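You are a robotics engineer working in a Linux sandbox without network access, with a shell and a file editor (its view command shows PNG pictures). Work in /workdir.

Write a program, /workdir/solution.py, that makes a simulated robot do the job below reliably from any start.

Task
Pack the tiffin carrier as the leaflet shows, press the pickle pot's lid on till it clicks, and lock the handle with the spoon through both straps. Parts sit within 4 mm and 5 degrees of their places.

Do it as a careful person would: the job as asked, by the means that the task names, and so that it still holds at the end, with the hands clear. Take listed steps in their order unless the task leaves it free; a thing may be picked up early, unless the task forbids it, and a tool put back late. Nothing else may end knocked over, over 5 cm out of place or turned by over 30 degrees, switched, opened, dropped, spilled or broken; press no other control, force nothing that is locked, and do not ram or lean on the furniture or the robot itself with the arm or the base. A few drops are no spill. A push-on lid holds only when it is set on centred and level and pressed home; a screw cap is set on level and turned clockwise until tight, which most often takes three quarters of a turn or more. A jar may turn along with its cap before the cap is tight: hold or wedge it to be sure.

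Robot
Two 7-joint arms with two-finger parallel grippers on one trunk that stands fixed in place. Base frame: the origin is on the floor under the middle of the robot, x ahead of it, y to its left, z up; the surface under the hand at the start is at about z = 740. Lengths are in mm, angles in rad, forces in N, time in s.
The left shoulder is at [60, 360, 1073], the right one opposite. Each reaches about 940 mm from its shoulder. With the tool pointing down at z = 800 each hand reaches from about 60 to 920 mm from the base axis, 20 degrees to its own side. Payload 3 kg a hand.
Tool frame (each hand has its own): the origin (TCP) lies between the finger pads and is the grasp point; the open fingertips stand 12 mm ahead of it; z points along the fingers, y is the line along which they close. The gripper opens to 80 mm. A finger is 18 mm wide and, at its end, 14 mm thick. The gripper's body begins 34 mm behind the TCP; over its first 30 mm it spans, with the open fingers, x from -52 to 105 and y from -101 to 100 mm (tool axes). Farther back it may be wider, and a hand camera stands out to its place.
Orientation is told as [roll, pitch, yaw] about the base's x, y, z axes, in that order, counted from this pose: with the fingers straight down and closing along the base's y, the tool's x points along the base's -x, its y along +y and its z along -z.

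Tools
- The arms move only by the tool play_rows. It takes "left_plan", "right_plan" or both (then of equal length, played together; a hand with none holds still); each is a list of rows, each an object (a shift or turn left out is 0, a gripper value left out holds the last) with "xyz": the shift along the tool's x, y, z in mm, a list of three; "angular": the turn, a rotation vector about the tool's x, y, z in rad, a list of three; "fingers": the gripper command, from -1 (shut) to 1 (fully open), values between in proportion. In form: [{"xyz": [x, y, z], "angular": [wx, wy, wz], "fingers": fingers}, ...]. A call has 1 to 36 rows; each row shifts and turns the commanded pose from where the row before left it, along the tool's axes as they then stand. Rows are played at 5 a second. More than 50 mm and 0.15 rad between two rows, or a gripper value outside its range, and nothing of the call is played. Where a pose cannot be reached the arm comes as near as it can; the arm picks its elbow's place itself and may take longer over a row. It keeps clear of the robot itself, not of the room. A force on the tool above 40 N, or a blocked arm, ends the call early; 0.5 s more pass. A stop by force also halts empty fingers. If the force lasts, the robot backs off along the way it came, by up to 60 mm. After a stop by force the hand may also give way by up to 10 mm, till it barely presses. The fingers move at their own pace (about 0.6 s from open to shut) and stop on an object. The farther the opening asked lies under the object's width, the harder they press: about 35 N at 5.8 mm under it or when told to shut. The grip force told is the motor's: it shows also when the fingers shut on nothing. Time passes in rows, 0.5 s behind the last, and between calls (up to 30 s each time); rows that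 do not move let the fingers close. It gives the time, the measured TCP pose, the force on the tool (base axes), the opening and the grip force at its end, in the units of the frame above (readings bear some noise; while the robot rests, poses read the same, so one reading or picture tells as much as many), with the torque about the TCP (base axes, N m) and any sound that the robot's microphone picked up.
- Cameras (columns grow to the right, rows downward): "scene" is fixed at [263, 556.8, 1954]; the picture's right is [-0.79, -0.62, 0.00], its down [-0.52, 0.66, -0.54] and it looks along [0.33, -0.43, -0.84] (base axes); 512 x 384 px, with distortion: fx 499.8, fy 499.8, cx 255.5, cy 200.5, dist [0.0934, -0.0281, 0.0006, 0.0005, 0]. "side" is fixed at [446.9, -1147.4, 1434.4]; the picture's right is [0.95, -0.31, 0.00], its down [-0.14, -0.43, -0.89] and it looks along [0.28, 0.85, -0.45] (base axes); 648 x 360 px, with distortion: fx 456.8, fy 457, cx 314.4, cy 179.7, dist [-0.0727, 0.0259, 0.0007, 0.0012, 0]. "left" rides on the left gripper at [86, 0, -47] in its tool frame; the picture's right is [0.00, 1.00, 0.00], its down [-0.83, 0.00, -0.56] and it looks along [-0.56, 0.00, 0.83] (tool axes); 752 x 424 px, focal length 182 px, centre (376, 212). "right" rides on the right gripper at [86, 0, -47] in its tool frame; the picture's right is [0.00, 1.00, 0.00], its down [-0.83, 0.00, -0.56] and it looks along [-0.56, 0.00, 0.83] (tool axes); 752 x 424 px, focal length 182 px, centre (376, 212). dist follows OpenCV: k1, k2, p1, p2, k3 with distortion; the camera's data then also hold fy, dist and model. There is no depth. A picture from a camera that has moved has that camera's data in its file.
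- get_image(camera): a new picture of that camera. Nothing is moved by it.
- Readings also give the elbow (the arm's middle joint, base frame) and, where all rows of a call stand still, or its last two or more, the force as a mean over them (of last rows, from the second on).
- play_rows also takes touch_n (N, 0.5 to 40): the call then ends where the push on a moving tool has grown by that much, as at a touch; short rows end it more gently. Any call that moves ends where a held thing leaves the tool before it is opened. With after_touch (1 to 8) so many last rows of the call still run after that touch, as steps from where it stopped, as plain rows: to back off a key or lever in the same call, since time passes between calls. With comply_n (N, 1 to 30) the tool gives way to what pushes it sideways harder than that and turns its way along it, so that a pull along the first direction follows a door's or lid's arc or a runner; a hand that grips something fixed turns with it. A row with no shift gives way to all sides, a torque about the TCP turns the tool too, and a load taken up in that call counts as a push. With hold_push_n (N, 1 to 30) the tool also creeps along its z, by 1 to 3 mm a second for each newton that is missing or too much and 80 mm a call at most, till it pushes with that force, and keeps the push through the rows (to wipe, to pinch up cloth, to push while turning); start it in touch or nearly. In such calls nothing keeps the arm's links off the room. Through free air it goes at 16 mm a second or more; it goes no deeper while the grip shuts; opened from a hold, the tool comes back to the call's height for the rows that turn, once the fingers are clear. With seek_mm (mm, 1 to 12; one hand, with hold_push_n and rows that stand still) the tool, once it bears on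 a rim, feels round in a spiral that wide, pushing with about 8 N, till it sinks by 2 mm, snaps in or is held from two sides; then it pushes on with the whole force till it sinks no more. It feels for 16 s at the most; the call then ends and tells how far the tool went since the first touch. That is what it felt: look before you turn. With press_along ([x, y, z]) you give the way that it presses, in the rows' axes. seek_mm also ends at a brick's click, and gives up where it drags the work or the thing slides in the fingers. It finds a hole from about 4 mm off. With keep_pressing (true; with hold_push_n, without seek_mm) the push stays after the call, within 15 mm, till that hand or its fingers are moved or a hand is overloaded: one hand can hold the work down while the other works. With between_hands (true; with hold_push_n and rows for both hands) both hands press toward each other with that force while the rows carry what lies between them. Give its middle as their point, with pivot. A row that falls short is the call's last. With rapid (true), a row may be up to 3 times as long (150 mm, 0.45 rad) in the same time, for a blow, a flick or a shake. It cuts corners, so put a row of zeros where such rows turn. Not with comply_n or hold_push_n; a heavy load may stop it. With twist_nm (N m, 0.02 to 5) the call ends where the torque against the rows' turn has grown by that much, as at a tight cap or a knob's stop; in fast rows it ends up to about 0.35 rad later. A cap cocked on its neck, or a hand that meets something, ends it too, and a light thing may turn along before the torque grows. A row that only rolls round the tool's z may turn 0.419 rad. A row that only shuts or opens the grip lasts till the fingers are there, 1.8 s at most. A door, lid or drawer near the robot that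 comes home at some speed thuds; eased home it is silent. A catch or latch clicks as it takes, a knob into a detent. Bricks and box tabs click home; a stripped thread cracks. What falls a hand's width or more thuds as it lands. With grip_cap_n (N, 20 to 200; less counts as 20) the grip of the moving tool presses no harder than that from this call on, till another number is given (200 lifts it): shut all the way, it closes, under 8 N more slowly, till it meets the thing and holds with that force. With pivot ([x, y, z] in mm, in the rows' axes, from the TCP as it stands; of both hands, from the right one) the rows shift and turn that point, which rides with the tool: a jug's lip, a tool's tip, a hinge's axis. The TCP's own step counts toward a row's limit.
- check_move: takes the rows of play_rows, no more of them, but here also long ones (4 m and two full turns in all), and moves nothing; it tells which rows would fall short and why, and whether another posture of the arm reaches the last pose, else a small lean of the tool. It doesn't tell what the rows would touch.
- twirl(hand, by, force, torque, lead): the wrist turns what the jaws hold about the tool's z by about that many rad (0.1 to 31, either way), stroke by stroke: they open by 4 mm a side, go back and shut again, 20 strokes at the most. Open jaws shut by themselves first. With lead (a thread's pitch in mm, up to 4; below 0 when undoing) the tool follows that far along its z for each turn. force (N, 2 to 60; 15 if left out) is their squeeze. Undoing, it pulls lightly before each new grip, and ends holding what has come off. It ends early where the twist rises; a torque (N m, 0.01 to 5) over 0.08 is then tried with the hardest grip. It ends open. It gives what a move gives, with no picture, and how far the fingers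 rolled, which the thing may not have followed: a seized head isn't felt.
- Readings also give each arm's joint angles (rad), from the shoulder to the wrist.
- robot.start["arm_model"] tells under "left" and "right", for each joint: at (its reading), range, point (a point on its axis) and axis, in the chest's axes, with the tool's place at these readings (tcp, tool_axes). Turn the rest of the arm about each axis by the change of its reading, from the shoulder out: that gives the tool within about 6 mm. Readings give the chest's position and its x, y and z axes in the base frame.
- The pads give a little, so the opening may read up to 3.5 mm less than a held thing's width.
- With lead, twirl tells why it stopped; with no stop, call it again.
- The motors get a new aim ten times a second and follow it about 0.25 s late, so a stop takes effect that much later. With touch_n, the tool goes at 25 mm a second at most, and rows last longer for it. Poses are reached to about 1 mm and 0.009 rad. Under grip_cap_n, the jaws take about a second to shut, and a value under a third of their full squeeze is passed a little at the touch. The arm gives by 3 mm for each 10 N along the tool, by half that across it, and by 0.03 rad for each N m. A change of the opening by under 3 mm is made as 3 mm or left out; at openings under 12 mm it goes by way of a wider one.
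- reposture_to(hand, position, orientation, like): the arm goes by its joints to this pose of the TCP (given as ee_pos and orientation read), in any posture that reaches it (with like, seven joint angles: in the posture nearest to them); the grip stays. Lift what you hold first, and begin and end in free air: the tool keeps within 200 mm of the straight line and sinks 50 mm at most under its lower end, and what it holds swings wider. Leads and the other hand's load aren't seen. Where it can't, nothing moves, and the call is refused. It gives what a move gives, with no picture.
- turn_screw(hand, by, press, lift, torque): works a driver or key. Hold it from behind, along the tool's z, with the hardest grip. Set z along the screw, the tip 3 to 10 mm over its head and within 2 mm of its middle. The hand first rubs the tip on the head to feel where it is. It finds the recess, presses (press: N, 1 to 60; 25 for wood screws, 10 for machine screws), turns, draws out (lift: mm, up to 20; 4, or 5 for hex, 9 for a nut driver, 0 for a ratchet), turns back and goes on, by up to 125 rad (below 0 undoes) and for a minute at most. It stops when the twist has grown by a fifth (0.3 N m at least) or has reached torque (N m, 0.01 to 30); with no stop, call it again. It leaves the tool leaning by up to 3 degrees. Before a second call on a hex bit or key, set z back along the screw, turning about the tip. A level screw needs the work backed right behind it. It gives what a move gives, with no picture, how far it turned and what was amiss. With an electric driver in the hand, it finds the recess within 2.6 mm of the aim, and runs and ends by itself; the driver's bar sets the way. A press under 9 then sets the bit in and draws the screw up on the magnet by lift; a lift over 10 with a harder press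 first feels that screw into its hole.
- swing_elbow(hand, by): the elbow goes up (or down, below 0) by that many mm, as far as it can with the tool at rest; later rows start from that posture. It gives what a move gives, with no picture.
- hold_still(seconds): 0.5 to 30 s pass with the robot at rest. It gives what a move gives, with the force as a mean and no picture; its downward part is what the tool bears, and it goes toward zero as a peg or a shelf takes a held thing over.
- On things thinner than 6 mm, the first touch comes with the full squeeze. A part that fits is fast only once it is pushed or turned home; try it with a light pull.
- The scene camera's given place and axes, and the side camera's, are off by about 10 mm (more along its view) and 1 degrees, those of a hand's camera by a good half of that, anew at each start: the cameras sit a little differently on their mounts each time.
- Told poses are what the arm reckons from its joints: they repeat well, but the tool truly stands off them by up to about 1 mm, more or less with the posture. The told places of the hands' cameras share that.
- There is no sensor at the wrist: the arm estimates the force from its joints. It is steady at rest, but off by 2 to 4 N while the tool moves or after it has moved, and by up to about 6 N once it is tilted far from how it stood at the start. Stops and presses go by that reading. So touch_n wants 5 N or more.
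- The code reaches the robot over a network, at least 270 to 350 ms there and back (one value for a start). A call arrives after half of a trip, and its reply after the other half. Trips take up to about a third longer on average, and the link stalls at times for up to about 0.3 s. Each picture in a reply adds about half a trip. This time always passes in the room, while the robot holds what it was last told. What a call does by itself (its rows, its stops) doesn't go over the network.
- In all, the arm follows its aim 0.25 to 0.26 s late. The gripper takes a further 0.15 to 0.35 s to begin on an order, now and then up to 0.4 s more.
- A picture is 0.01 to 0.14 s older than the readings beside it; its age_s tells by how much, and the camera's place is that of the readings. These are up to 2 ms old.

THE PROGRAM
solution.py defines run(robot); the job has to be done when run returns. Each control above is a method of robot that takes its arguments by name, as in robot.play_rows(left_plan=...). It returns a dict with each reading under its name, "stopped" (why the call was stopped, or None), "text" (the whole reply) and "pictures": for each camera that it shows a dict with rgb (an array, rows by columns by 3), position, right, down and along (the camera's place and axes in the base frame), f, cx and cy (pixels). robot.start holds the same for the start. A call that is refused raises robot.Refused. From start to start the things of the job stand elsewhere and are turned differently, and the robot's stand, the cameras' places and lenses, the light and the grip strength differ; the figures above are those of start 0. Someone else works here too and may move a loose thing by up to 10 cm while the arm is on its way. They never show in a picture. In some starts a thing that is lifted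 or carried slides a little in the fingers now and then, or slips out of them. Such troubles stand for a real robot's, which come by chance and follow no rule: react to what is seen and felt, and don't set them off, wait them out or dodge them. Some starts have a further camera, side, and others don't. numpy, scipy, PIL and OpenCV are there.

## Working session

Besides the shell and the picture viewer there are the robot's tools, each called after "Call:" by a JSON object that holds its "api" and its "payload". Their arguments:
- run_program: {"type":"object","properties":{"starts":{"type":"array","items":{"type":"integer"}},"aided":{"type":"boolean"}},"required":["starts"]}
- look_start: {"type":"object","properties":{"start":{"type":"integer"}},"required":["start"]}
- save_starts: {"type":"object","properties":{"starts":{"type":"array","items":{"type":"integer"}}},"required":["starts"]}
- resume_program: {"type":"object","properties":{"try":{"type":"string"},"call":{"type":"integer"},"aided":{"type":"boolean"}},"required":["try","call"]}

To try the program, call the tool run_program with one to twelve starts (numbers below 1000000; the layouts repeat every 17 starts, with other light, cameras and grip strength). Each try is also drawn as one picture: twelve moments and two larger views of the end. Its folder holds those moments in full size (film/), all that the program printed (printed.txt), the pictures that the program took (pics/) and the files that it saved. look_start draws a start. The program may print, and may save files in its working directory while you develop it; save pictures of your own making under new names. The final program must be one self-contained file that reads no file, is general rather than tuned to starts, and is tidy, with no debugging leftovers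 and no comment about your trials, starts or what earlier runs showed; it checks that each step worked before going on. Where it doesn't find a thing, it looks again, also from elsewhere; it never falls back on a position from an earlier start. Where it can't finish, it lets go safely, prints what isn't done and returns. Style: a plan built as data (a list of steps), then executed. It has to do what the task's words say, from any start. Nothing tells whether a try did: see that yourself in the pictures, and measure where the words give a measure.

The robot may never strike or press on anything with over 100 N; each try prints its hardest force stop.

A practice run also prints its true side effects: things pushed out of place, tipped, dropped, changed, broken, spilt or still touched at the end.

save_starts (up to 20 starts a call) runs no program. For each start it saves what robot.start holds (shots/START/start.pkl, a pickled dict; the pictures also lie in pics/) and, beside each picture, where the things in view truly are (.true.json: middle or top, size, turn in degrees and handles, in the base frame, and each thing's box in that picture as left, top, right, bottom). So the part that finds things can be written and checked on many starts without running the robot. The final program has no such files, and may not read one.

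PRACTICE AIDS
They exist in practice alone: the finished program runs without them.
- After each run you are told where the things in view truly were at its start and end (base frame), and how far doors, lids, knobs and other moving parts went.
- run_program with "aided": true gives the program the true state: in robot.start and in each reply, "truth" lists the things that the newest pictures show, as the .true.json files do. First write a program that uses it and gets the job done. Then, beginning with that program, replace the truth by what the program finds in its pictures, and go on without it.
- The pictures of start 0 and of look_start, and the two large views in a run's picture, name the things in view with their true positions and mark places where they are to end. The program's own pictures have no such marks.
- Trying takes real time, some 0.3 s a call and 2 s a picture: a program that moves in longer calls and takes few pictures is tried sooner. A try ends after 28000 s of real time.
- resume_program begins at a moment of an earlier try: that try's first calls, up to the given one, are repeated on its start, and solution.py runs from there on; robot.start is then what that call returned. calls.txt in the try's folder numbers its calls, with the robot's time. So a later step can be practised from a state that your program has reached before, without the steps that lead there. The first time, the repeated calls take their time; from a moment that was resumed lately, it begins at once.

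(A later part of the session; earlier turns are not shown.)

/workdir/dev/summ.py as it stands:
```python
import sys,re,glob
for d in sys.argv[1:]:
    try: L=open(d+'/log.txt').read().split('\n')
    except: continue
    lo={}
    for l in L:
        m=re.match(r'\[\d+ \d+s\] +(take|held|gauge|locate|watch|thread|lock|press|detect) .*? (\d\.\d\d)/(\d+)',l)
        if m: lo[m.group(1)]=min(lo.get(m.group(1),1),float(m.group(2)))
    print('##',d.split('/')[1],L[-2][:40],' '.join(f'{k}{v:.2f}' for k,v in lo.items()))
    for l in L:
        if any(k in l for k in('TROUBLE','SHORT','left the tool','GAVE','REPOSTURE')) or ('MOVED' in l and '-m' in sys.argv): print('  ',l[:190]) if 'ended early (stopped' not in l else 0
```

Call:
{"api": "run_program", "payload": {"starts": [5,6,8,9,10,11,12,13,14,15,16,19], "aided": true}}

```text
start 5: the program ran to its end; ended at 608 s after 392 calls; force stops 0; side effects: none; picture: runs/019_start5/film.png
truly, at the start (base frame, mm): tiffin frame middle [775.0, -163.0, 837.0], turned -8.0 degrees; chicken rice tin middle [652.0, 23.0, 766.0], turned -63.0 degrees; curry tin middle [843.0, -380.0, 766.0], turned 13.0 degrees; salad tin middle [825.0, 30.0, 766.0], turned 60.0 degrees; pickle pot middle [604.0, 157.0, 754.0], turned -136.0 degrees; tiffin lid middle [670.0, -385.0, 754.0], turned -12.0 degrees; tiffin handle middle [648.0, -578.0, 765.0], turned 160.0 degrees; tiffin spoon middle [655.0, -192.0, 759.0], turned -87.0 degrees; pickle pot lid middle [685.0, 263.0, 746.0], turned 37.0 degrees; spoon rest middle [655.0, -192.0, 749.0], turned -87.0 degrees
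truly, at the end (base frame, mm): tiffin frame middle [736.0, -93.0, 837.0], turned 69.0 degrees; chicken rice tin middle [737.0, -93.0, 770.0], turned -34.0 degrees; curry tin middle [737.0, -92.0, 816.0], turned 51.0 degrees; salad tin middle [737.0, -92.0, 862.0], turned 75.0 degrees; pickle pot middle [736.0, -92.0, 860.0], turned -147.0 degrees; tiffin lid middle [737.0, -92.0, 896.0], turned 17.0 degrees; tiffin handle middle [737.0, -93.0, 935.0], turned -111.0 degrees; tiffin spoon middle [732.0, -104.0, 915.0], turned -110.0 degrees; pickle pot lid middle [736.0, -92.0, 872.0], turned 7.0 degrees
done

start 6: the program ran to its end; ended at 735 s after 450 calls; force stops 0; side effects: none; picture: runs/019_start6/film.png
truly, at the start (base frame, mm): tiffin frame middle [813.0, 85.0, 837.0], turned -96.0 degrees; chicken rice tin middle [581.0, 283.0, 766.0], turned -84.0 degrees; curry tin middle [831.0, -162.0, 766.0], turned -132.0 degrees; salad tin middle [840.0, 252.0, 766.0], turned -111.0 degrees; pickle pot middle [691.0, 276.0, 754.0], turned 40.0 degrees; tiffin lid middle [636.0, -197.0, 754.0], turned -78.0 degrees; tiffin handle middle [656.0, -354.0, 765.0], turned -78.0 degrees; tiffin spoon middle [627.0, 18.0, 759.0], turned -116.0 degrees; pickle pot lid middle [734.0, 414.0, 746.0], turned 4.0 degrees; spoon rest middle [627.0, 18.0, 749.0], turned -116.0 degrees
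truly, at the end (base frame, mm): tiffin frame middle [735.0, 3.0, 837.0], turned -111.0 degrees; chicken rice tin middle [736.0, 3.0, 770.0], turned 175.0 degrees; curry tin middle [736.0, 3.0, 816.0], turned -133.0 degrees; salad tin middle [734.0, 3.0, 862.0], turned -174.0 degrees; pickle pot middle [735.0, 3.0, 860.0], turned -21.0 degrees; tiffin lid middle [735.0, 3.0, 896.0], turned -68.0 degrees; tiffin handle middle [735.0, 3.0, 935.0], turned 70.0 degrees; tiffin spoon middle [731.0, -9.0, 915.0], turned -110.0 degrees; pickle pot lid middle [735.0, 3.0, 872.0], turned -67.0 degrees
Trying to stand the frame where both hands reach it: the frame is not where it was.
Trying to lay the tiffin lid on the salad tin: the tiffin lid has slid in the fingers.
Trying to lay the tiffin lid on the salad tin: a move ended early (stopped in row 11 (right hand): the held thing left the tool; the commanded pose is now the measured one).
done

start 8: the program ran to its end; ended at 355 s after 201 calls; force stops 0; side effects: none; picture: runs/019_start8/film.png
truly, at the start (base frame, mm): tiffin frame middle [809.0, 120.0, 837.0], turned -46.0 degrees; chicken rice tin middle [626.0, 280.0, 766.0], turned 94.0 degrees; curry tin middle [907.0, -106.0, 766.0], turned -104.0 degrees; salad tin middle [952.0, 286.0, 766.0], turned -91.0 degrees; pickle pot middle [776.0, 446.0, 754.0], turned 22.0 degrees; tiffin lid middle [670.0, -316.0, 754.0], turned 147.0 degrees; tiffin handle middle [815.0, -334.0, 765.0], turned -65.0 degrees; tiffin spoon middle [669.0, -93.0, 759.0], turned -93.0 degrees; pickle pot lid middle [679.0, 439.0, 746.0], turned -140.0 degrees; spoon rest middle [669.0, -93.0, 749.0], turned -93.0 degrees
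truly, at the end (base frame, mm): tiffin frame middle [646.0, 76.0, 837.0], turned -111.0 degrees; chicken rice tin middle [646.0, 77.0, 770.0], turned -6.0 degrees; curry tin middle [646.0, 77.0, 816.0], turned -119.0 degrees; salad tin middle [928.0, 280.0, 766.0], turned -46.0 degrees; pickle pot middle [776.0, 446.0, 754.0], turned 22.0 degrees; tiffin lid middle [670.0, -316.0, 754.0], turned 147.0 degrees; tiffin handle middle [815.0, -334.0, 765.0], turned -65.0 degrees; tiffin spoon middle [669.0, -93.0, 759.0], turned -93.0 degrees; pickle pot lid middle [679.0, 439.0, 746.0], turned -140.0 degrees
Trying to set the salad tin on the curry tin: a move ended early (stopped in row 11 (left hand): the arm was blocked (forearm on something outside); the commanded pose is now the measured one).
Trying to set the salad tin on the curry tin: a move ended early (fell short).
Trying to set the salad tin on the curry tin: a move ended early (fell short).
Trying to set the salad tin on the curry tin: a move ended early (fell short).
Trying to set the salad tin on the curry tin: a move ended early (fell short).
Trying to set the salad tin on the curry tin: a move ended early (fell short).
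Trying to set the salad tin on the curry tin: a move ended early (fell short).
Trying to set the salad tin on the curry tin: a move ended early (fell short).
Trying to set the salad tin on the curry tin: a move ended early (fell short).
Trying to set the salad tin on the curry tin: a move ended early (fell short).
Not done: set the salad tin on the curry tin

start 9: the program ran to its end; ended at 669 s after 399 calls; force stops 0; side effects: none; picture: runs/019_start9/film.png
truly, at the start (base frame, mm): tiffin frame middle [749.0, 50.0, 837.0], turned 66.0 degrees; chicken rice tin middle [634.0, 248.0, 766.0], turned 124.0 degrees; curry tin middle [797.0, -173.0, 766.0], turned 77.0 degrees; salad tin middle [829.0, 277.0, 766.0], turned -107.0 degrees; pickle pot middle [602.0, 460.0, 754.0], turned 25.0 degrees; tiffin lid middle [629.0, -179.0, 754.0], turned -63.0 degrees; tiffin handle middle [728.0, -387.0, 765.0], turned 34.0 degrees; tiffin spoon middle [586.0, 28.0, 759.0], turned -119.0 degrees; pickle pot lid middle [801.0, 435.0, 746.0], turned 59.0 degrees; spoon rest middle [586.0, 28.0, 749.0], turned -119.0 degrees
truly, at the end (base frame, mm): tiffin frame middle [701.0, 8.0, 837.0], turned 69.0 degrees; chicken rice tin middle [701.0, 7.0, 770.0], turned 33.0 degrees; curry tin middle [701.0, 9.0, 816.0], turned 127.0 degrees; salad tin middle [701.0, 8.0, 862.0], turned 173.0 degrees; pickle pot middle [702.0, 8.0, 860.0], turned -56.0 degrees; tiffin lid middle [701.0, 8.0, 896.0], turned -54.0 degrees; tiffin handle middle [701.0, 7.0, 935.0], turned 69.0 degrees; tiffin spoon middle [697.0, -2.0, 915.0], turned -109.0 degrees; pickle pot lid middle [702.0, 8.0, 872.0], turned -21.0 degrees
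Trying to stand the frame where both hands reach it: the frame is not where it was.
done

start 10: the program ran to its end; ended at 603 s after 371 calls; force stops 0; side effects: none; picture: runs/019_start10/film.png
truly, at the start (base frame, mm): tiffin frame middle [756.0, 14.0, 837.0], turned 147.0 degrees; chicken rice tin middle [676.0, 271.0, 766.0], turned 82.0 degrees; curry tin middle [807.0, -190.0, 766.0], turned 98.0 degrees; salad tin middle [838.0, 246.0, 766.0], turned -13.0 degrees; pickle pot middle [695.0, 158.0, 754.0], turned -98.0 degrees; tiffin lid middle [639.0, -206.0, 754.0], turned 158.0 degrees; tiffin handle middle [679.0, -446.0, 765.0], turned 130.0 degrees; tiffin spoon middle [599.0, 66.0, 759.0], turned -70.0 degrees; pickle pot lid middle [819.0, 363.0, 746.0], turned 119.0 degrees; spoon rest middle [599.0, 66.0, 749.0], turned -70.0 degrees
truly, at the end (base frame, mm): tiffin frame middle [782.0, 75.0, 837.0], turned 89.0 degrees; chicken rice tin middle [782.0, 75.0, 770.0], turned 1.0 degrees; curry tin middle [782.0, 76.0, 816.0], turned 169.0 degrees; salad tin middle [783.0, 75.0, 862.0], turned -44.0 degrees; pickle pot middle [783.0, 76.0, 860.0], turned -140.0 degrees; tiffin lid middle [783.0, 74.0, 896.0], turned -123.0 degrees; tiffin handle middle [783.0, 74.0, 935.0], turned -91.0 degrees; tiffin spoon middle [782.0, 63.0, 915.0], turned -90.0 degrees; pickle pot lid middle [783.0, 76.0, 872.0], turned 68.0 degrees
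done

start 11: the program ran to its end; ended at 614 s after 381 calls; force stops 0; side effects: none; picture: runs/019_start11/film.png
truly, at the start (base frame, mm): tiffin frame middle [819.0, 104.0, 837.0], turned 45.0 degrees; chicken rice tin middle [639.0, 364.0, 766.0], turned 105.0 degrees; curry tin middle [750.0, -137.0, 766.0], turned 176.0 degrees; salad tin middle [806.0, 282.0, 766.0], turned -103.0 degrees; pickle pot middle [741.0, 516.0, 754.0], turned -30.0 degrees; tiffin lid middle [595.0, -100.0, 754.0], turned 118.0 degrees; tiffin handle middle [812.0, -325.0, 765.0], turned 60.0 degrees; tiffin spoon middle [559.0, 169.0, 759.0], turned -85.0 degrees; pickle pot lid middle [676.0, 205.0, 746.0], turned -98.0 degrees; spoon rest middle [559.0, 169.0, 749.0], turned -85.0 degrees
truly, at the end (base frame, mm): tiffin frame middle [727.0, 16.0, 837.0], turned 71.0 degrees; chicken rice tin middle [729.0, 15.0, 770.0], turned 8.0 degrees; curry tin middle [729.0, 16.0, 816.0], turned 166.0 degrees; salad tin middle [728.0, 15.0, 862.0], turned 155.0 degrees; pickle pot middle [729.0, 14.0, 860.0], turned -108.0 degrees; tiffin lid middle [728.0, 16.0, 896.0], turned 69.0 degrees; tiffin handle middle [728.0, 16.0, 935.0], turned 70.0 degrees; tiffin spoon middle [722.0, 2.0, 915.0], turned -108.0 degrees; pickle pot lid middle [729.0, 14.0, 872.0], turned -157.0 degrees
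done

start 12: the program ran to its end; ended at 613 s after 388 calls; force stops 0; side effects: none; picture: runs/019_start12/film.png
truly, at the start (base frame, mm): tiffin frame middle [787.0, 135.0, 837.0], turned 98.0 degrees; chicken rice tin middle [631.0, 234.0, 766.0], turned -170.0 degrees; curry tin middle [830.0, -79.0, 766.0], turned -32.0 degrees; salad tin middle [916.0, 312.0, 766.0], turned -8.0 degrees; pickle pot middle [825.0, 441.0, 754.0], turned -177.0 degrees; tiffin lid middle [654.0, -221.0, 754.0], turned 119.0 degrees; tiffin handle middle [760.0, -416.0, 765.0], turned 136.0 degrees; tiffin spoon middle [585.0, 27.0, 759.0], turned -110.0 degrees; pickle pot lid middle [580.0, 385.0, 746.0], turned 40.0 degrees; spoon rest middle [585.0, 27.0, 749.0], turned -110.0 degrees
truly, at the end (base frame, mm): tiffin frame middle [702.0, 21.0, 837.0], turned 70.0 degrees; chicken rice tin middle [703.0, 21.0, 770.0], turned 100.0 degrees; curry tin middle [702.0, 21.0, 816.0], turned -73.0 degrees; salad tin middle [702.0, 21.0, 862.0], turned 24.0 degrees; pickle pot middle [703.0, 20.0, 860.0], turned 102.0 degrees; tiffin lid middle [702.0, 21.0, 896.0], turned 140.0 degrees; tiffin handle middle [702.0, 20.0, 935.0], turned -110.0 degrees; tiffin spoon middle [698.0, 9.0, 915.0], turned -110.0 degrees; pickle pot lid middle [703.0, 20.0, 872.0], turned -27.0 degrees
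done

start 13: the program ran to its end; ended at 784 s after 490 calls; force stops 0; side effects: none; picture: runs/019_start13/film.png
truly, at the start (base frame, mm): tiffin frame middle [764.0, -53.0, 837.0], turned -90.0 degrees; chicken rice tin middle [609.0, 244.0, 766.0], turned -124.0 degrees; curry tin middle [813.0, -251.0, 766.0], turned -47.0 degrees; salad tin middle [826.0, 257.0, 766.0], turned 142.0 degrees; pickle pot middle [557.0, 31.0, 754.0], turned -70.0 degrees; tiffin lid middle [607.0, -173.0, 754.0], turned -103.0 degrees; tiffin handle middle [652.0, -474.0, 765.0], turned 177.0 degrees; tiffin spoon middle [635.0, 37.0, 759.0], turned -99.0 degrees; pickle pot lid middle [759.0, 123.0, 746.0], turned 161.0 degrees; spoon rest middle [635.0, 37.0, 749.0], turned -99.0 degrees
truly, at the end (base frame, mm): tiffin frame middle [644.0, -305.0, 837.0], turned 69.0 degrees; chicken rice tin middle [644.0, -305.0, 770.0], turned 175.0 degrees; curry tin middle [644.0, -304.0, 816.0], turned 13.0 degrees; salad tin middle [643.0, -305.0, 862.0], turned 142.0 degrees; pickle pot middle [644.0, -306.0, 860.0], turned -81.0 degrees; tiffin lid middle [643.0, -304.0, 896.0], turned -33.0 degrees; tiffin handle middle [643.0, -304.0, 935.0], turned -111.0 degrees; tiffin spoon middle [640.0, -317.0, 915.0], turned -111.0 degrees; pickle pot lid middle [644.0, -306.0, 872.0], turned 151.0 degrees
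Trying to stand the frame where both hands reach it: the frame is not where it was.
Trying to lock the handle with the spoon: the spoon does not go through the straps.
done

start 14: the program ran to its end; ended at 608 s after 392 calls; force stops 0; side effects: none; picture: runs/019_start14/film.png
truly, at the start (base frame, mm): tiffin frame middle [821.0, 43.0, 837.0], turned 77.0 degrees; chicken rice tin middle [640.0, 180.0, 766.0], turned 146.0 degrees; curry tin middle [826.0, -179.0, 766.0], turned 94.0 degrees; salad tin middle [812.0, 226.0, 766.0], turned 110.0 degrees; pickle pot middle [782.0, 368.0, 754.0], turned -38.0 degrees; tiffin lid middle [656.0, -232.0, 754.0], turned 160.0 degrees; tiffin handle middle [709.0, -449.0, 765.0], turned 90.0 degrees; tiffin spoon middle [587.0, -40.0, 759.0], turned -108.0 degrees; pickle pot lid middle [626.0, 357.0, 746.0], turned -163.0 degrees; spoon rest middle [587.0, -40.0, 749.0], turned -108.0 degrees
truly, at the end (base frame, mm): tiffin frame middle [699.0, -9.0, 837.0], turned 70.0 degrees; chicken rice tin middle [700.0, -10.0, 770.0], turned 138.0 degrees; curry tin middle [701.0, -9.0, 816.0], turned 96.0 degrees; salad tin middle [700.0, -9.0, 862.0], turned 21.0 degrees; pickle pot middle [700.0, -9.0, 860.0], turned -106.0 degrees; tiffin lid middle [700.0, -9.0, 896.0], turned 169.0 degrees; tiffin handle middle [700.0, -10.0, 935.0], turned 70.0 degrees; tiffin spoon middle [695.0, -20.0, 915.0], turned -110.0 degrees; pickle pot lid middle [700.0, -9.0, 872.0], turned 128.0 degrees
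Trying to lay the tiffin lid on the salad tin: the tiffin lid is not where it was.
done

start 15: the program ran to its end; ended at 960 s after 618 calls; force stops 0; side effects: none; picture: runs/019_start15/film.png
truly, at the start (base frame, mm): tiffin frame middle [821.0, 177.0, 837.0], turned -79.0 degrees; chicken rice tin middle [641.0, 311.0, 766.0], turned -82.0 degrees; curry tin middle [793.0, 0.0, 766.0], turned -52.0 degrees; salad tin middle [812.0, 340.0, 766.0], turned 67.0 degrees; pickle pot middle [604.0, 440.0, 754.0], turned 58.0 degrees; tiffin lid middle [620.0, -98.0, 754.0], turned -94.0 degrees; tiffin handle middle [763.0, -252.0, 765.0], turned -110.0 degrees; tiffin spoon middle [628.0, 125.0, 759.0], turned -87.0 degrees; pickle pot lid middle [650.0, 546.0, 746.0], turned -90.0 degrees; spoon rest middle [628.0, 125.0, 749.0], turned -87.0 degrees
truly, at the end (base frame, mm): tiffin frame middle [727.0, 170.0, 837.0], turned -98.0 degrees; chicken rice tin middle [727.0, 170.0, 770.0], turned 180.0 degrees; curry tin middle [728.0, 170.0, 816.0], turned -39.0 degrees; salad tin middle [728.0, 171.0, 862.0], turned -5.0 degrees; pickle pot middle [729.0, 170.0, 860.0], turned -72.0 degrees; tiffin lid middle [727.0, 170.0, 896.0], turned -116.0 degrees; tiffin handle middle [727.0, 171.0, 935.0], turned 82.0 degrees; tiffin spoon middle [725.0, 156.0, 915.0], turned -97.0 degrees; pickle pot lid middle [729.0, 170.0, 872.0], turned -157.0 degrees
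Trying to set the pickle pot in the salad tin: a move ended early (stopped in row 17 (left hand): the held thing left the tool; the commanded pose is now the measured one).
Trying to set the pickle pot in the salad tin: the pickle pot could not be reached.
Trying to set the pickle pot in the salad tin: the pickle pot could not be reached.
Trying to set the pickle pot in the salad tin: the pickle pot has slid in the fingers.
Trying to set the pickle pot in the salad tin: the pickle pot has slid in the fingers.
Trying to set the pickle pot in the salad tin: the pickle pot could not be reached.
Trying to set the pickle pot in the salad tin: the pickle pot has slid in the fingers.
Trying to lay the tiffin lid on the salad tin: the frame is not where it was.
Trying to lay the tiffin lid on the salad tin: a move ended early (stopped in row 5 (left hand): the held thing left the tool; the commanded pose is now the measured one).
done

start 16: the program ran to its end; ended at 583 s after 382 calls; force stops 0; side effects: none; picture: runs/019_start16/film.png
truly, at the start (base frame, mm): tiffin frame middle [725.0, 10.0, 837.0], turned -107.0 degrees; chicken rice tin middle [670.0, 251.0, 766.0], turned 92.0 degrees; curry tin middle [812.0, -325.0, 766.0], turned -49.0 degrees; salad tin middle [832.0, 256.0, 766.0], turned 94.0 degrees; pickle pot middle [580.0, 403.0, 754.0], turned -144.0 degrees; tiffin lid middle [598.0, -190.0, 754.0], turned -91.0 degrees; tiffin handle middle [621.0, -304.0, 765.0], turned -11.0 degrees; tiffin spoon middle [582.0, 4.0, 759.0], turned -92.0 degrees; pickle pot lid middle [839.0, 378.0, 746.0], turned 11.0 degrees; spoon rest middle [582.0, 4.0, 749.0], turned -92.0 degrees
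truly, at the end (base frame, mm): tiffin frame middle [725.0, 10.0, 837.0], turned -107.0 degrees; chicken rice tin middle [726.0, 10.0, 770.0], turned 8.0 degrees; curry tin middle [725.0, 11.0, 816.0], turned 13.0 degrees; salad tin middle [725.0, 10.0, 862.0], turned 17.0 degrees; pickle pot middle [726.0, 11.0, 860.0], turned 149.0 degrees; tiffin lid middle [726.0, 10.0, 896.0], turned -108.0 degrees; tiffin handle middle [726.0, 9.0, 935.0], turned 73.0 degrees; tiffin spoon middle [722.0, -3.0, 915.0], turned -107.0 degrees; pickle pot lid middle [726.0, 11.0, 872.0], turned -56.0 degrees
Trying to lay the pot's lid on the pot: a move ended early (stopped in row 4 (left hand): the held thing left the tool; the commanded pose is now the measured one).
done

start 19: the program ran to its end; ended at 674 s after 409 calls; force stops 0; side effects: none; picture: runs/019_start19/film.png
truly, at the start (base frame, mm): tiffin frame middle [802.0, -85.0, 837.0], turned -75.0 degrees; chicken rice tin middle [676.0, 281.0, 766.0], turned -172.0 degrees; curry tin middle [804.0, -370.0, 766.0], turned -65.0 degrees; salad tin middle [737.0, 71.0, 766.0], turned 177.0 degrees; pickle pot middle [791.0, 230.0, 754.0], turned 23.0 degrees; tiffin lid middle [627.0, -173.0, 754.0], turned -108.0 degrees; tiffin handle middle [619.0, -311.0, 765.0], turned 11.0 degrees; tiffin spoon middle [596.0, 22.0, 759.0], turned -101.0 degrees; pickle pot lid middle [630.0, 420.0, 746.0], turned -74.0 degrees; spoon rest middle [596.0, 22.0, 749.0], turned -101.0 degrees
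truly, at the end (base frame, mm): tiffin frame middle [757.0, -86.0, 837.0], turned 70.0 degrees; chicken rice tin middle [756.0, -86.0, 770.0], turned 89.0 degrees; curry tin middle [756.0, -86.0, 816.0], turned 5.0 degrees; salad tin middle [756.0, -85.0, 862.0], turned 158.0 degrees; pickle pot middle [757.0, -85.0, 860.0], turned 5.0 degrees; tiffin lid middle [757.0, -86.0, 896.0], turned -107.0 degrees; tiffin handle middle [757.0, -86.0, 935.0], turned 71.0 degrees; tiffin spoon middle [753.0, -98.0, 915.0], turned -109.0 degrees; pickle pot lid middle [757.0, -85.0, 872.0], turned -102.0 degrees
done
```

```bash
cd /workdir; python3 dev/summ.py runs/019_start* | cut -c1-260 | uniq -f3 | head -70; grep -c LIMIT runs/019_start*/log.txt | tr '\n' ' '
```

```text
## 019_start10 [371 603s] DONE detect0.72 take0.87 held0.51 locate0.76 gauge0.63 press0.81 watch0.68 lock0.59
## 019_start11 [381 614s] DONE detect0.67 take0.84 held0.51 locate0.79 gauge0.71 press0.90 watch0.73 lock0.85
   [244 421s]    SHORT left want [727.9  13.9 916.4] y111.1 t179.9 is [727.2  13.8 897.6] y111.1 t179.8 spare 53.37232798189939 (np.float64(-0.7244403144228595), np.float64(2.8014403144228592))
## 019_start12 [388 613s] DONE detect0.73 take0.84 held0.60 locate0.74 gauge0.80 press0.91 watch0.78 lock0.62
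   [243 413s]    SHORT left want [701.8  20.1 916. ] y109.3 t179.9 is [701.   20.8 900.9] y109.3 t179.7 spare 78.51741386243702 (np.float64(-0.7475745255963082), np.float64(2.824574525596308)) 
## 019_start13 [490 784s] DONE detect0.74 take0.46 held0.44 locate0.61 gauge0.71 press0.84 watch0.62 lock0.66
   [32 99s] TROUBLE the frame is not where it was
   [415 675s] TROUBLE the spoon does not go through the straps
## 019_start14 [392 608s] DONE detect0.69 take0.50 held0.43 locate0.75 gauge0.58 press0.84 watch0.65 lock0.78
   [241 398s]    SHORT left want [700.4  -8.  916.2] y111.1 t179.7 is [700.   -7.9 902.1] y111.1 t179.8 spare 66.96124438034383 (np.float64(-0.6813613291301668), np.float64(2.7583613291301665))
   [250 413s] TROUBLE the tiffin lid is not where it was
## 019_start15 [618 960s] DONE detect0.58 take0.79 held0.47 locate0.62 gauge0.19 press0.83 watch0.66 lock0.76
   [171 300s]    STOP stopped in row 17 (left hand): the held thing left the tool; the comma [795.6, 272.9, 919.5] [419.3, -450.2, 1078.0]
   [189 327s] TROUBLE the pickle pot could not be reached
   [224 381s] TROUBLE the pickle pot has slid in the fingers
   [267 440s] TROUBLE the pickle pot could not be reached
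   [287 469s] TROUBLE the pickle pot has slid in the fingers
   [383 606s]    SHORT left want [727.1 171.8 915.5] y129.5 t179.9 is [726.8 171.7 898.4] y129.6 t179.8 spare 111.72728746954408 (np.float64(-0.6075018374565253), np.float64(2.684501837456525))
   [399 628s] TROUBLE the frame is not where it was
   [431 684s]    STOP stopped in row 5 (left hand): the held thing left the tool; the comman [636.1, -21.6, 822.1] [419.7, -449.7, 1078.0]
## 019_start16 [382 583s] DONE detect0.75 take0.92 held0.52 gauge0.74 locate0.68 press0.90 watch0.77 lock0.91
   [187 320s]    STOP stopped in row 4 (left hand): the held thing left the tool; the comman [854.2, 316.7, 771.5] [420.6, -449.5, 1080.3]
## 019_start19 [409 674s] DONE detect0.66 take0.86 held0.52 locate0.64 gauge0.57 press0.85 watch0.71 lock0.82
   [289 505s]    SHORT right want [756.9 -85.6 916.2] y-148.7 t179.7 is [756.2 -85.8 903.3] y-148.7 t179.7 spare 55.737218009529556 (np.float64(-0.16990541338088883), np.float64(2.2469054133808
## 019_start5 [392 608s] DONE detect0.71 take0.73 held0.36 locate0.64 gauge0.61 press0.86 watch0.86 lock0.73
## 019_start6 [450 735s] DONE detect0.70 take0.51 held0.57 locate0.78 gauge0.71 press0.88 watch0.79 lock0.71
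   [33 104s] TROUBLE the frame is not where it was
   [257 463s]    SHORT left want [733.4   2.1 915.9] y109.1 t179.8 is [732.3   2.8 901.6] y109.1 t179.9 spare 42.57762863741152 (np.float64(-0.7500695572151035), np.float64(2.8270695572151032))
   [272 486s] TROUBLE the tiffin lid has slid in the fingers
   [297 522s]    STOP stopped in row 11 (right hand): the held thing left the tool; the comm [418.3, 450.8, 1078.8] [801.6, -169.0, 881.0]
## 019_start8 [201 355s] GAVE UP detect0.79 take0.86 held0.56 locate0.80 gauge0.80
   [166 313s]    SHORT left want [776.  290.6 990. ] y174.5 t165.8 is [863.2 291.2 989.8] y79.9 t145.5 spare 19.96301226731873 (np.float64(2.220446049250313e-16), np.float64(2.0769999999999995)
   [166 313s] TROUBLE a move ended early (fell short)
   [170 318s]    SHORT left want [776.  290.6 990. ] y174.5 t165.8 is [857.6 290.2 989.3] y82.8 t145.7 spare 19.963012267318845 (np.float64(2.220446049250313e-16), np.float64(2.0769999999999995
   [170 318s] TROUBLE a move ended early (fell short)
   [174 322s]    SHORT left want [776.  290.6 990. ] y174.5 t165.8 is [851.8 291.1 989.4] y85.9 t146.9 spare 19.963012267318845 (np.float64(2.220446049250313e-16), np.float64(2.0769999999999995
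   [174 322s] TROUBLE a move ended early (fell short)
   [178 326s]    SHORT left want [776.  290.6 990. ] y174.5 t165.8 is [845.1 291.8 990.8] y89.6 t147.5 spare 19.963012267318845 (np.float64(2.220446049250313e-16), np.float64(2.0769999999999995
   [178 326s] TROUBLE a move ended early (fell short)
   [182 330s]    SHORT left want [776.  290.6 990. ] y174.5 t165.8 is [837.7 292.7 989.4] y93.6 t148.6 spare 19.96301226731873 (np.float64(2.220446049250313e-16), np.float64(2.0769999999999995)
   [182 330s] TROUBLE a move ended early (fell short)
   [186 334s]    SHORT left want [776.  290.6 990. ] y174.5 t165.8 is [829.2 293.4 990. ] y98.2 t149.4 spare 19.963012267318845 (np.float64(2.220446049250313e-16), np.float64(2.0769999999999995
   [186 334s] TROUBLE a move ended early (fell short)
   [190 340s]    SHORT left want [776.  290.6 990. ] y174.5 t165.8 is [823.  293.7 989. ] y101.6 t150.3 spare 19.963012267318845 (np.float64(2.220446049250313e-16), np.float64(2.076999999999999
   [190 340s] TROUBLE a move ended early (fell short)
   [194 344s]    SHORT left want [776.  290.6 990. ] y174.5 t165.8 is [818.1 294.5 989.7] y105.4 t151.0 spare 19.96301226731896 (np.float64(2.220446049250313e-16), np.float64(2.0769999999999995
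   [194 344s] TROUBLE a move ended early (fell short)
   [198 349s]    SHORT left want [776.  290.6 990. ] y174.5 t165.8 is [811.8 294.9 989.9] y109.6 t152.3 spare 19.963012267319073 (np.float64(2.220446049250313e-16), np.float64(2.076999999999999
   [198 349s] TROUBLE a move ended early (fell short)
   [201 355s] GAVE UP
## 019_start9 [399 669s] DONE detect0.71 take0.48 held0.58 locate0.73 gauge0.52 press0.84 watch0.63 lock0.79
   [33 100s] TROUBLE the frame is not where it was
   [261 472s]    SHORT left want [702.3   9.1 916. ] y109.4 t179.9 is [701.3   9.4 896.6] y109.4 t180.0 spare 73.38590267927134 (np.float64(-0.731580540610578), np.float64(2.8085805406105777)) 
   [397 664s]    REPOSTURE left [2.049, 0.768, -2.4, 2.56, 0.515, 1.243, -0.691] [-0.098, -0.56, -0.134, 2.588, -0.08, 1.114, -0.173] [420.4, 449.8, 1080.1] [0.0, 0.002, 0.003]
runs/019_start10/log.txt:0 runs/019_start11/log.txt:0 runs/019_start12/log.txt:0 runs/019_start13/log.txt:0 runs/019_start14/log.txt:0 runs/019_start15/log.txt:0 runs/019_start16/log.txt:0 runs/019_start19/log.txt:0 runs/019_start5/log.txt:0 runs/019_start6/log.txt:0 runs/019_start8/log.txt:0 runs/019_start9/log.txt:0 
```

```bash
cd /workdir && awk '/===== 4/,/GAVE/' runs/019_start8/log.txt | cut -c1-330 | head -24; echo;  awk '/===== 10/,/DONE/' runs/019_start13/log.txt | cut -c1-200 | grep -v straps | head -40
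```

```text
[146 280s] ===== 4 set the salad tin on the curry tin
[146 280s] TAKE salad tin left lean -36.0 cost 21.1 to [689.1 313.5 740. ] y-130.0 t0.0
[150 290s]    take tin d [0.5 0.  0.9] [0. 0. 0.] 0.99/143 [952.7 284.7 740.9] y30.0 t0.0 TRUE [952, 286, 766] z740 y-91 t0
[152 292s]    take tin d [ 0.3 -0.2  0.6] [0. 0. 0.] 0.98/290 [953.1 284.7 740.6] y30.0 t0.0 TRUE [952, 286, 766] z740 y-91 t0
[154 296s]    take tin d [-0.1  0.1  0.5] [0. 0. 0.] 0.96/395 [952.9 284.8 740.5] y30.0 t0.0 TRUE [952, 286, 766] z740 y-91 t0
[158 300s]    held [ 1.5  0.8 -0.1] [-0.1  0.3 -0. ] 0.96/99 disp2.0 o3.9 at [952.8 284.6 754.8] y30.1 t0.3 TRUE [953, 287, 780] z754 y-90 t0
[159 304s]    MOVED tiffin frame [650.0, 84.0, 837.0] [646.0, 76.0, 837.0] yaw -111.0 -111.0 tilt 0
[159 304s]    MOVED chicken rice tin [650.0, 85.0, 770.0] [646.0, 77.0, 770.0] yaw -6.0 -6.0 tilt 0
[159 304s]    MOVED curry tin [650.0, 85.0, 816.0] [646.0, 77.0, 816.0] yaw -119.0 -119.0 tilt 0
[159 304s]    STOP stopped in row 11 (left hand): the arm was blocked (forearm on somethi [870.6, 290.6, 809.5] [420.5, -449.8, 1079.2]
[159 304s] TROUBLE a move ended early (stopped in row 11 (left hand): the arm was blocked (forearm on something outside); the commanded pose is now the measured one)
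[166 313s]    SHORT left want [776.  290.6 990. ] y174.5 t165.8 is [863.2 291.2 989.8] y79.9 t145.5 spare 19.96301226731873 (np.float64(2.220446049250313e-16), np.float64(2.0769999999999995)) [0.209, 1.232, 0.091, 0.389, -0.686, 1.553, -1.487] ['stops so far: 1']
[166 313s] TROUBLE a move ended early (fell short)
[170 318s]    SHORT left want [776.  290.6 990. ] y174.5 t165.8 is [857.6 290.2 989.3] y82.8 t145.7 spare 19.963012267318845 (np.float64(2.220446049250313e-16), np.float64(2.0769999999999995)) [0.218, 1.208, 0.058, 0.431, -0.651, 1.564, -1.438] ['stops so far: 1']
[170 318s] TROUBLE a move ended early (fell short)
[174 322s]    SHORT left want [776.  290.6 990. ] y174.5 t165.8 is [851.8 291.1 989.4] y85.9 t146.9 spare 19.963012267318845 (np.float64(2.220446049250313e-16), np.float64(2.0769999999999995)) [0.262, 1.185, -0.12, 0.464, -0.463, 1.562, -1.415] ['stops so far: 1']
[174 322s] TROUBLE a move ended early (fell short)
[178 326s]    SHORT left want [776.  290.6 990. ] y174.5 t165.8 is [845.1 291.8 990.8] y89.6 t147.5 spare 19.963012267318845 (np.float64(2.220446049250313e-16), np.float64(2.0769999999999995)) [0.265, 1.176, -0.14, 0.469, -0.429, 1.592, -1.368] ['stops so far: 1']
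[178 326s] TROUBLE a move ended early (fell short)
[182 330s]    SHORT left want [776.  290.6 990. ] y174.5 t165.8 is [837.7 292.7 989.4] y93.6 t148.6 spare 19.96301226731873 (np.float64(2.220446049250313e-16), np.float64(2.0769999999999995)) [0.274, 1.189, -0.188, 0.443, -0.361, 1.634, -1.325] ['stops so far: 1']
[182 330s] TROUBLE a move ended early (fell short)
[186 334s]    SHORT left want [776.  290.6 990. ] y174.5 t165.8 is [829.2 293.4 990. ] y98.2 t149.4 spare 19.963012267318845 (np.float64(2.220446049250313e-16), np.float64(2.0769999999999995)) [0.314, 1.157, -0.316, 0.508, -0.227, 1.637, -1.272] ['stops so far: 1']
[186 334s] TROUBLE a move ended early (fell short)
[190 340s]    SHORT left want [776.  290.6 990. ] y174.5 t165.8 is [823.  293.7 989. ] y101.6 t150.3 spare 19.963012267318845 (np.float64(2.220446049250313e-16), np.float64(2.0769999999999995)) [0.337, 1.141, -0.384, 0.543, -0.147, 1.648, -1.232] ['stops so far: 1']

[364 613s] ===== 10 lock the handle with the spoon
[364 613s] TAKE spoon right lean 15.0 cost 9.9 to [ 638.5 -315.7  917. ] y-111.4 t0.0
[367 617s]    take spoon d [1.  0.8 2. ] [ 0.   0.  -0.2] 0.99/156 [634.6  36.3 762.5] y-99.3 t0.0 TRUE [635, 37, 759] z756 y-99 t0
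[369 619s]    take spoon d [-0.2 -0.1  1.2] [0. 0. 0.] 0.99/310 [634.5  36.6 761.7] y-99.3 t0.0 TRUE [635, 37, 759] z756 y-99 t0
[371 622s]    take spoon d [-0.3  0.   0.8] [ 0.  0. -0.] 0.96/454 [634.6  36.9 761.3] y-99.3 t0.0 TRUE [635, 37, 759] z756 y-99 t0
[377 635s]    gauge outline d [1.7 0.7 1.6] [0.  0.  0.5] 0.73/144 [ 642.9 -306.4  741.6] y-110.9 t0.0 TRUE [644, -305, 837] z740 y69 t0
[383 646s]    watch top d [-1.2 -0.1 -0.7] [ 0.  0. -0.] 0.87/236 [ 643.2 -305.2  739.3] y-110.9 t0.0 
[384 646s]    watch spoon d [-0.4  0.1 -0.1] [ 0.2 -0.3 -0.3] 0.66/208 [ 579.6 -475.   918. ] y-111.7 t0.3 
[389 652s]    watch top d [-0.   0.2 -0.1] [ 0.   0.  -0.1] 0.88/232 [ 643.4 -305.2  739.2] y-111.0 t0.0 
[390 652s]    watch spoon d [ 0.3  1.  -0.7] [ 0.1 -0.7 -1.1] 0.67/210 [ 580.8 -473.3  917.3] y-111.9 t0.7 
[395 657s]    watch top d [ 0.1 -0.3  0.1] [0.  0.  0.3] 0.85/231 [ 643.  -305.2  739.3] y-110.7 t0.0 
[396 657s]    watch spoon d [-0.2 -0.7  0.5] [0.1 0.6 0.9] 0.62/196 [ 577.3 -473.   917.8] y-110.0 t0.7 
[401 663s]    watch top d [-0.1  0.   0.3] [ 0.   0.  -0.1] 0.89/237 [ 643.1 -305.2  739.6] y-110.8 t0.0 
[402 663s]    watch spoon d [-0.8 -0.8  0.6] [ 0.3  0.  -0. ] 0.65/204 [ 578.4 -472.5  917.4] y-110.5 t0.2 
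[407 668s]    watch top d [ 0.   0.1 -0.4] [ 0.  0. -0.] 0.92/244 [ 643.1 -305.2  739.1] y-110.8 t0.0 
[408 668s]    watch spoon d [-0.3  0.7 -0.5] [-0.2 -0.1 -0.2] 0.66/208 [ 580.4 -473.3  917.8] y-111.2 t0.5 
[413 673s]    watch top d [-0.  -0.1  0.1] [0.  0.  0.1] 0.92/243 [ 643.1 -305.2  739.2] y-110.7 t0.0 
[414 673s]    watch spoon d [ 1.4  0.3 -0. ] [ 0.1 -0.  -0. ] 0.66/208 [ 579.1 -475.1  917.3] y-110.8 t0.2 
[421 692s]    STOP stopped in row 13 (right hand): the force on the tool changed by as mu [421.0, 449.9, 1080.0] [623.5, -41.2, 757.7]
[427 698s]    locate spoon d [-0.8 -0.8  1.1] [-0.2  0.1  0.6] 0.98/308 [633.9  37.8 761.6] y-98.6 t0.2 TRUE [634, 38, 759] z756 y-99 t0
[429 702s] TAKE spoon right lean 15.0 cost 10.2 to [ 638.6 -317.6  917. ] y-110.9 t0.0
[432 705s]    take spoon d [ 0.1 -0.   1.8] [ 0.   0.  -0.1] 1.00/157 [633.9  37.7 762.3] y-98.7 t0.0 TRUE [634, 38, 759] z756 y-99 t0
[434 707s]    take spoon d [-0.1 -0.   1. ] [0. 0. 0.] 1.00/314 [633.8  37.8 761.5] y-98.7 t0.0 TRUE [634, 38, 759] z756 y-99 t0
[436 710s]    take spoon d [-0.1  0.1  0.8] [ 0.  0. -0.] 0.99/465 [633.9  37.8 761.3] y-98.7 t0.0 TRUE [634, 38, 759] z756 y-99 t0
[442 723s]    gauge outline d [-0.   0.3  1.5] [0.  0.  0.1] 0.74/148 [ 643.1 -306.4  741.5] y-110.8 t0.0 TRUE [644, -305, 837] z740 y69 t0
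[448 733s]    watch top d [-1.3 -0.7 -0.5] [ 0.   0.  -0.2] 0.91/238 [ 643.  -305.   739.5] y-111.0 t0.0 
[449 733s]    watch spoon d [-1.2 -1.2 -0.7] [ 0.2 -0.4 -0.1] 0.68/212 [ 578.9 -473.6  916.8] y-111.2 t0.7 
[454 739s]    watch top d [ 0.2  0.3 -0.3] [0.  0.  0.1] 0.89/240 [ 643.2 -305.3  739.2] y-110.9 t0.0 
[455 739s]    watch spoon d [ 0.7 -0.2 -0. ] [0.3 0.3 0.2] 0.65/203 [ 578.6 -473.6  917.9] y-111.0 t0.3 
[486 774s]    lock spoon d [-1.2 -0.4  0. ] [-0.  -0.2  0.1] 0.66/103 [ 639.  -315.3  916.2] y-110.9 t0.2 TRUE [640, -317, 915] z912 y-111 t0
[487 775s] ===== 11 take the hands away
[490 784s] DONE
```

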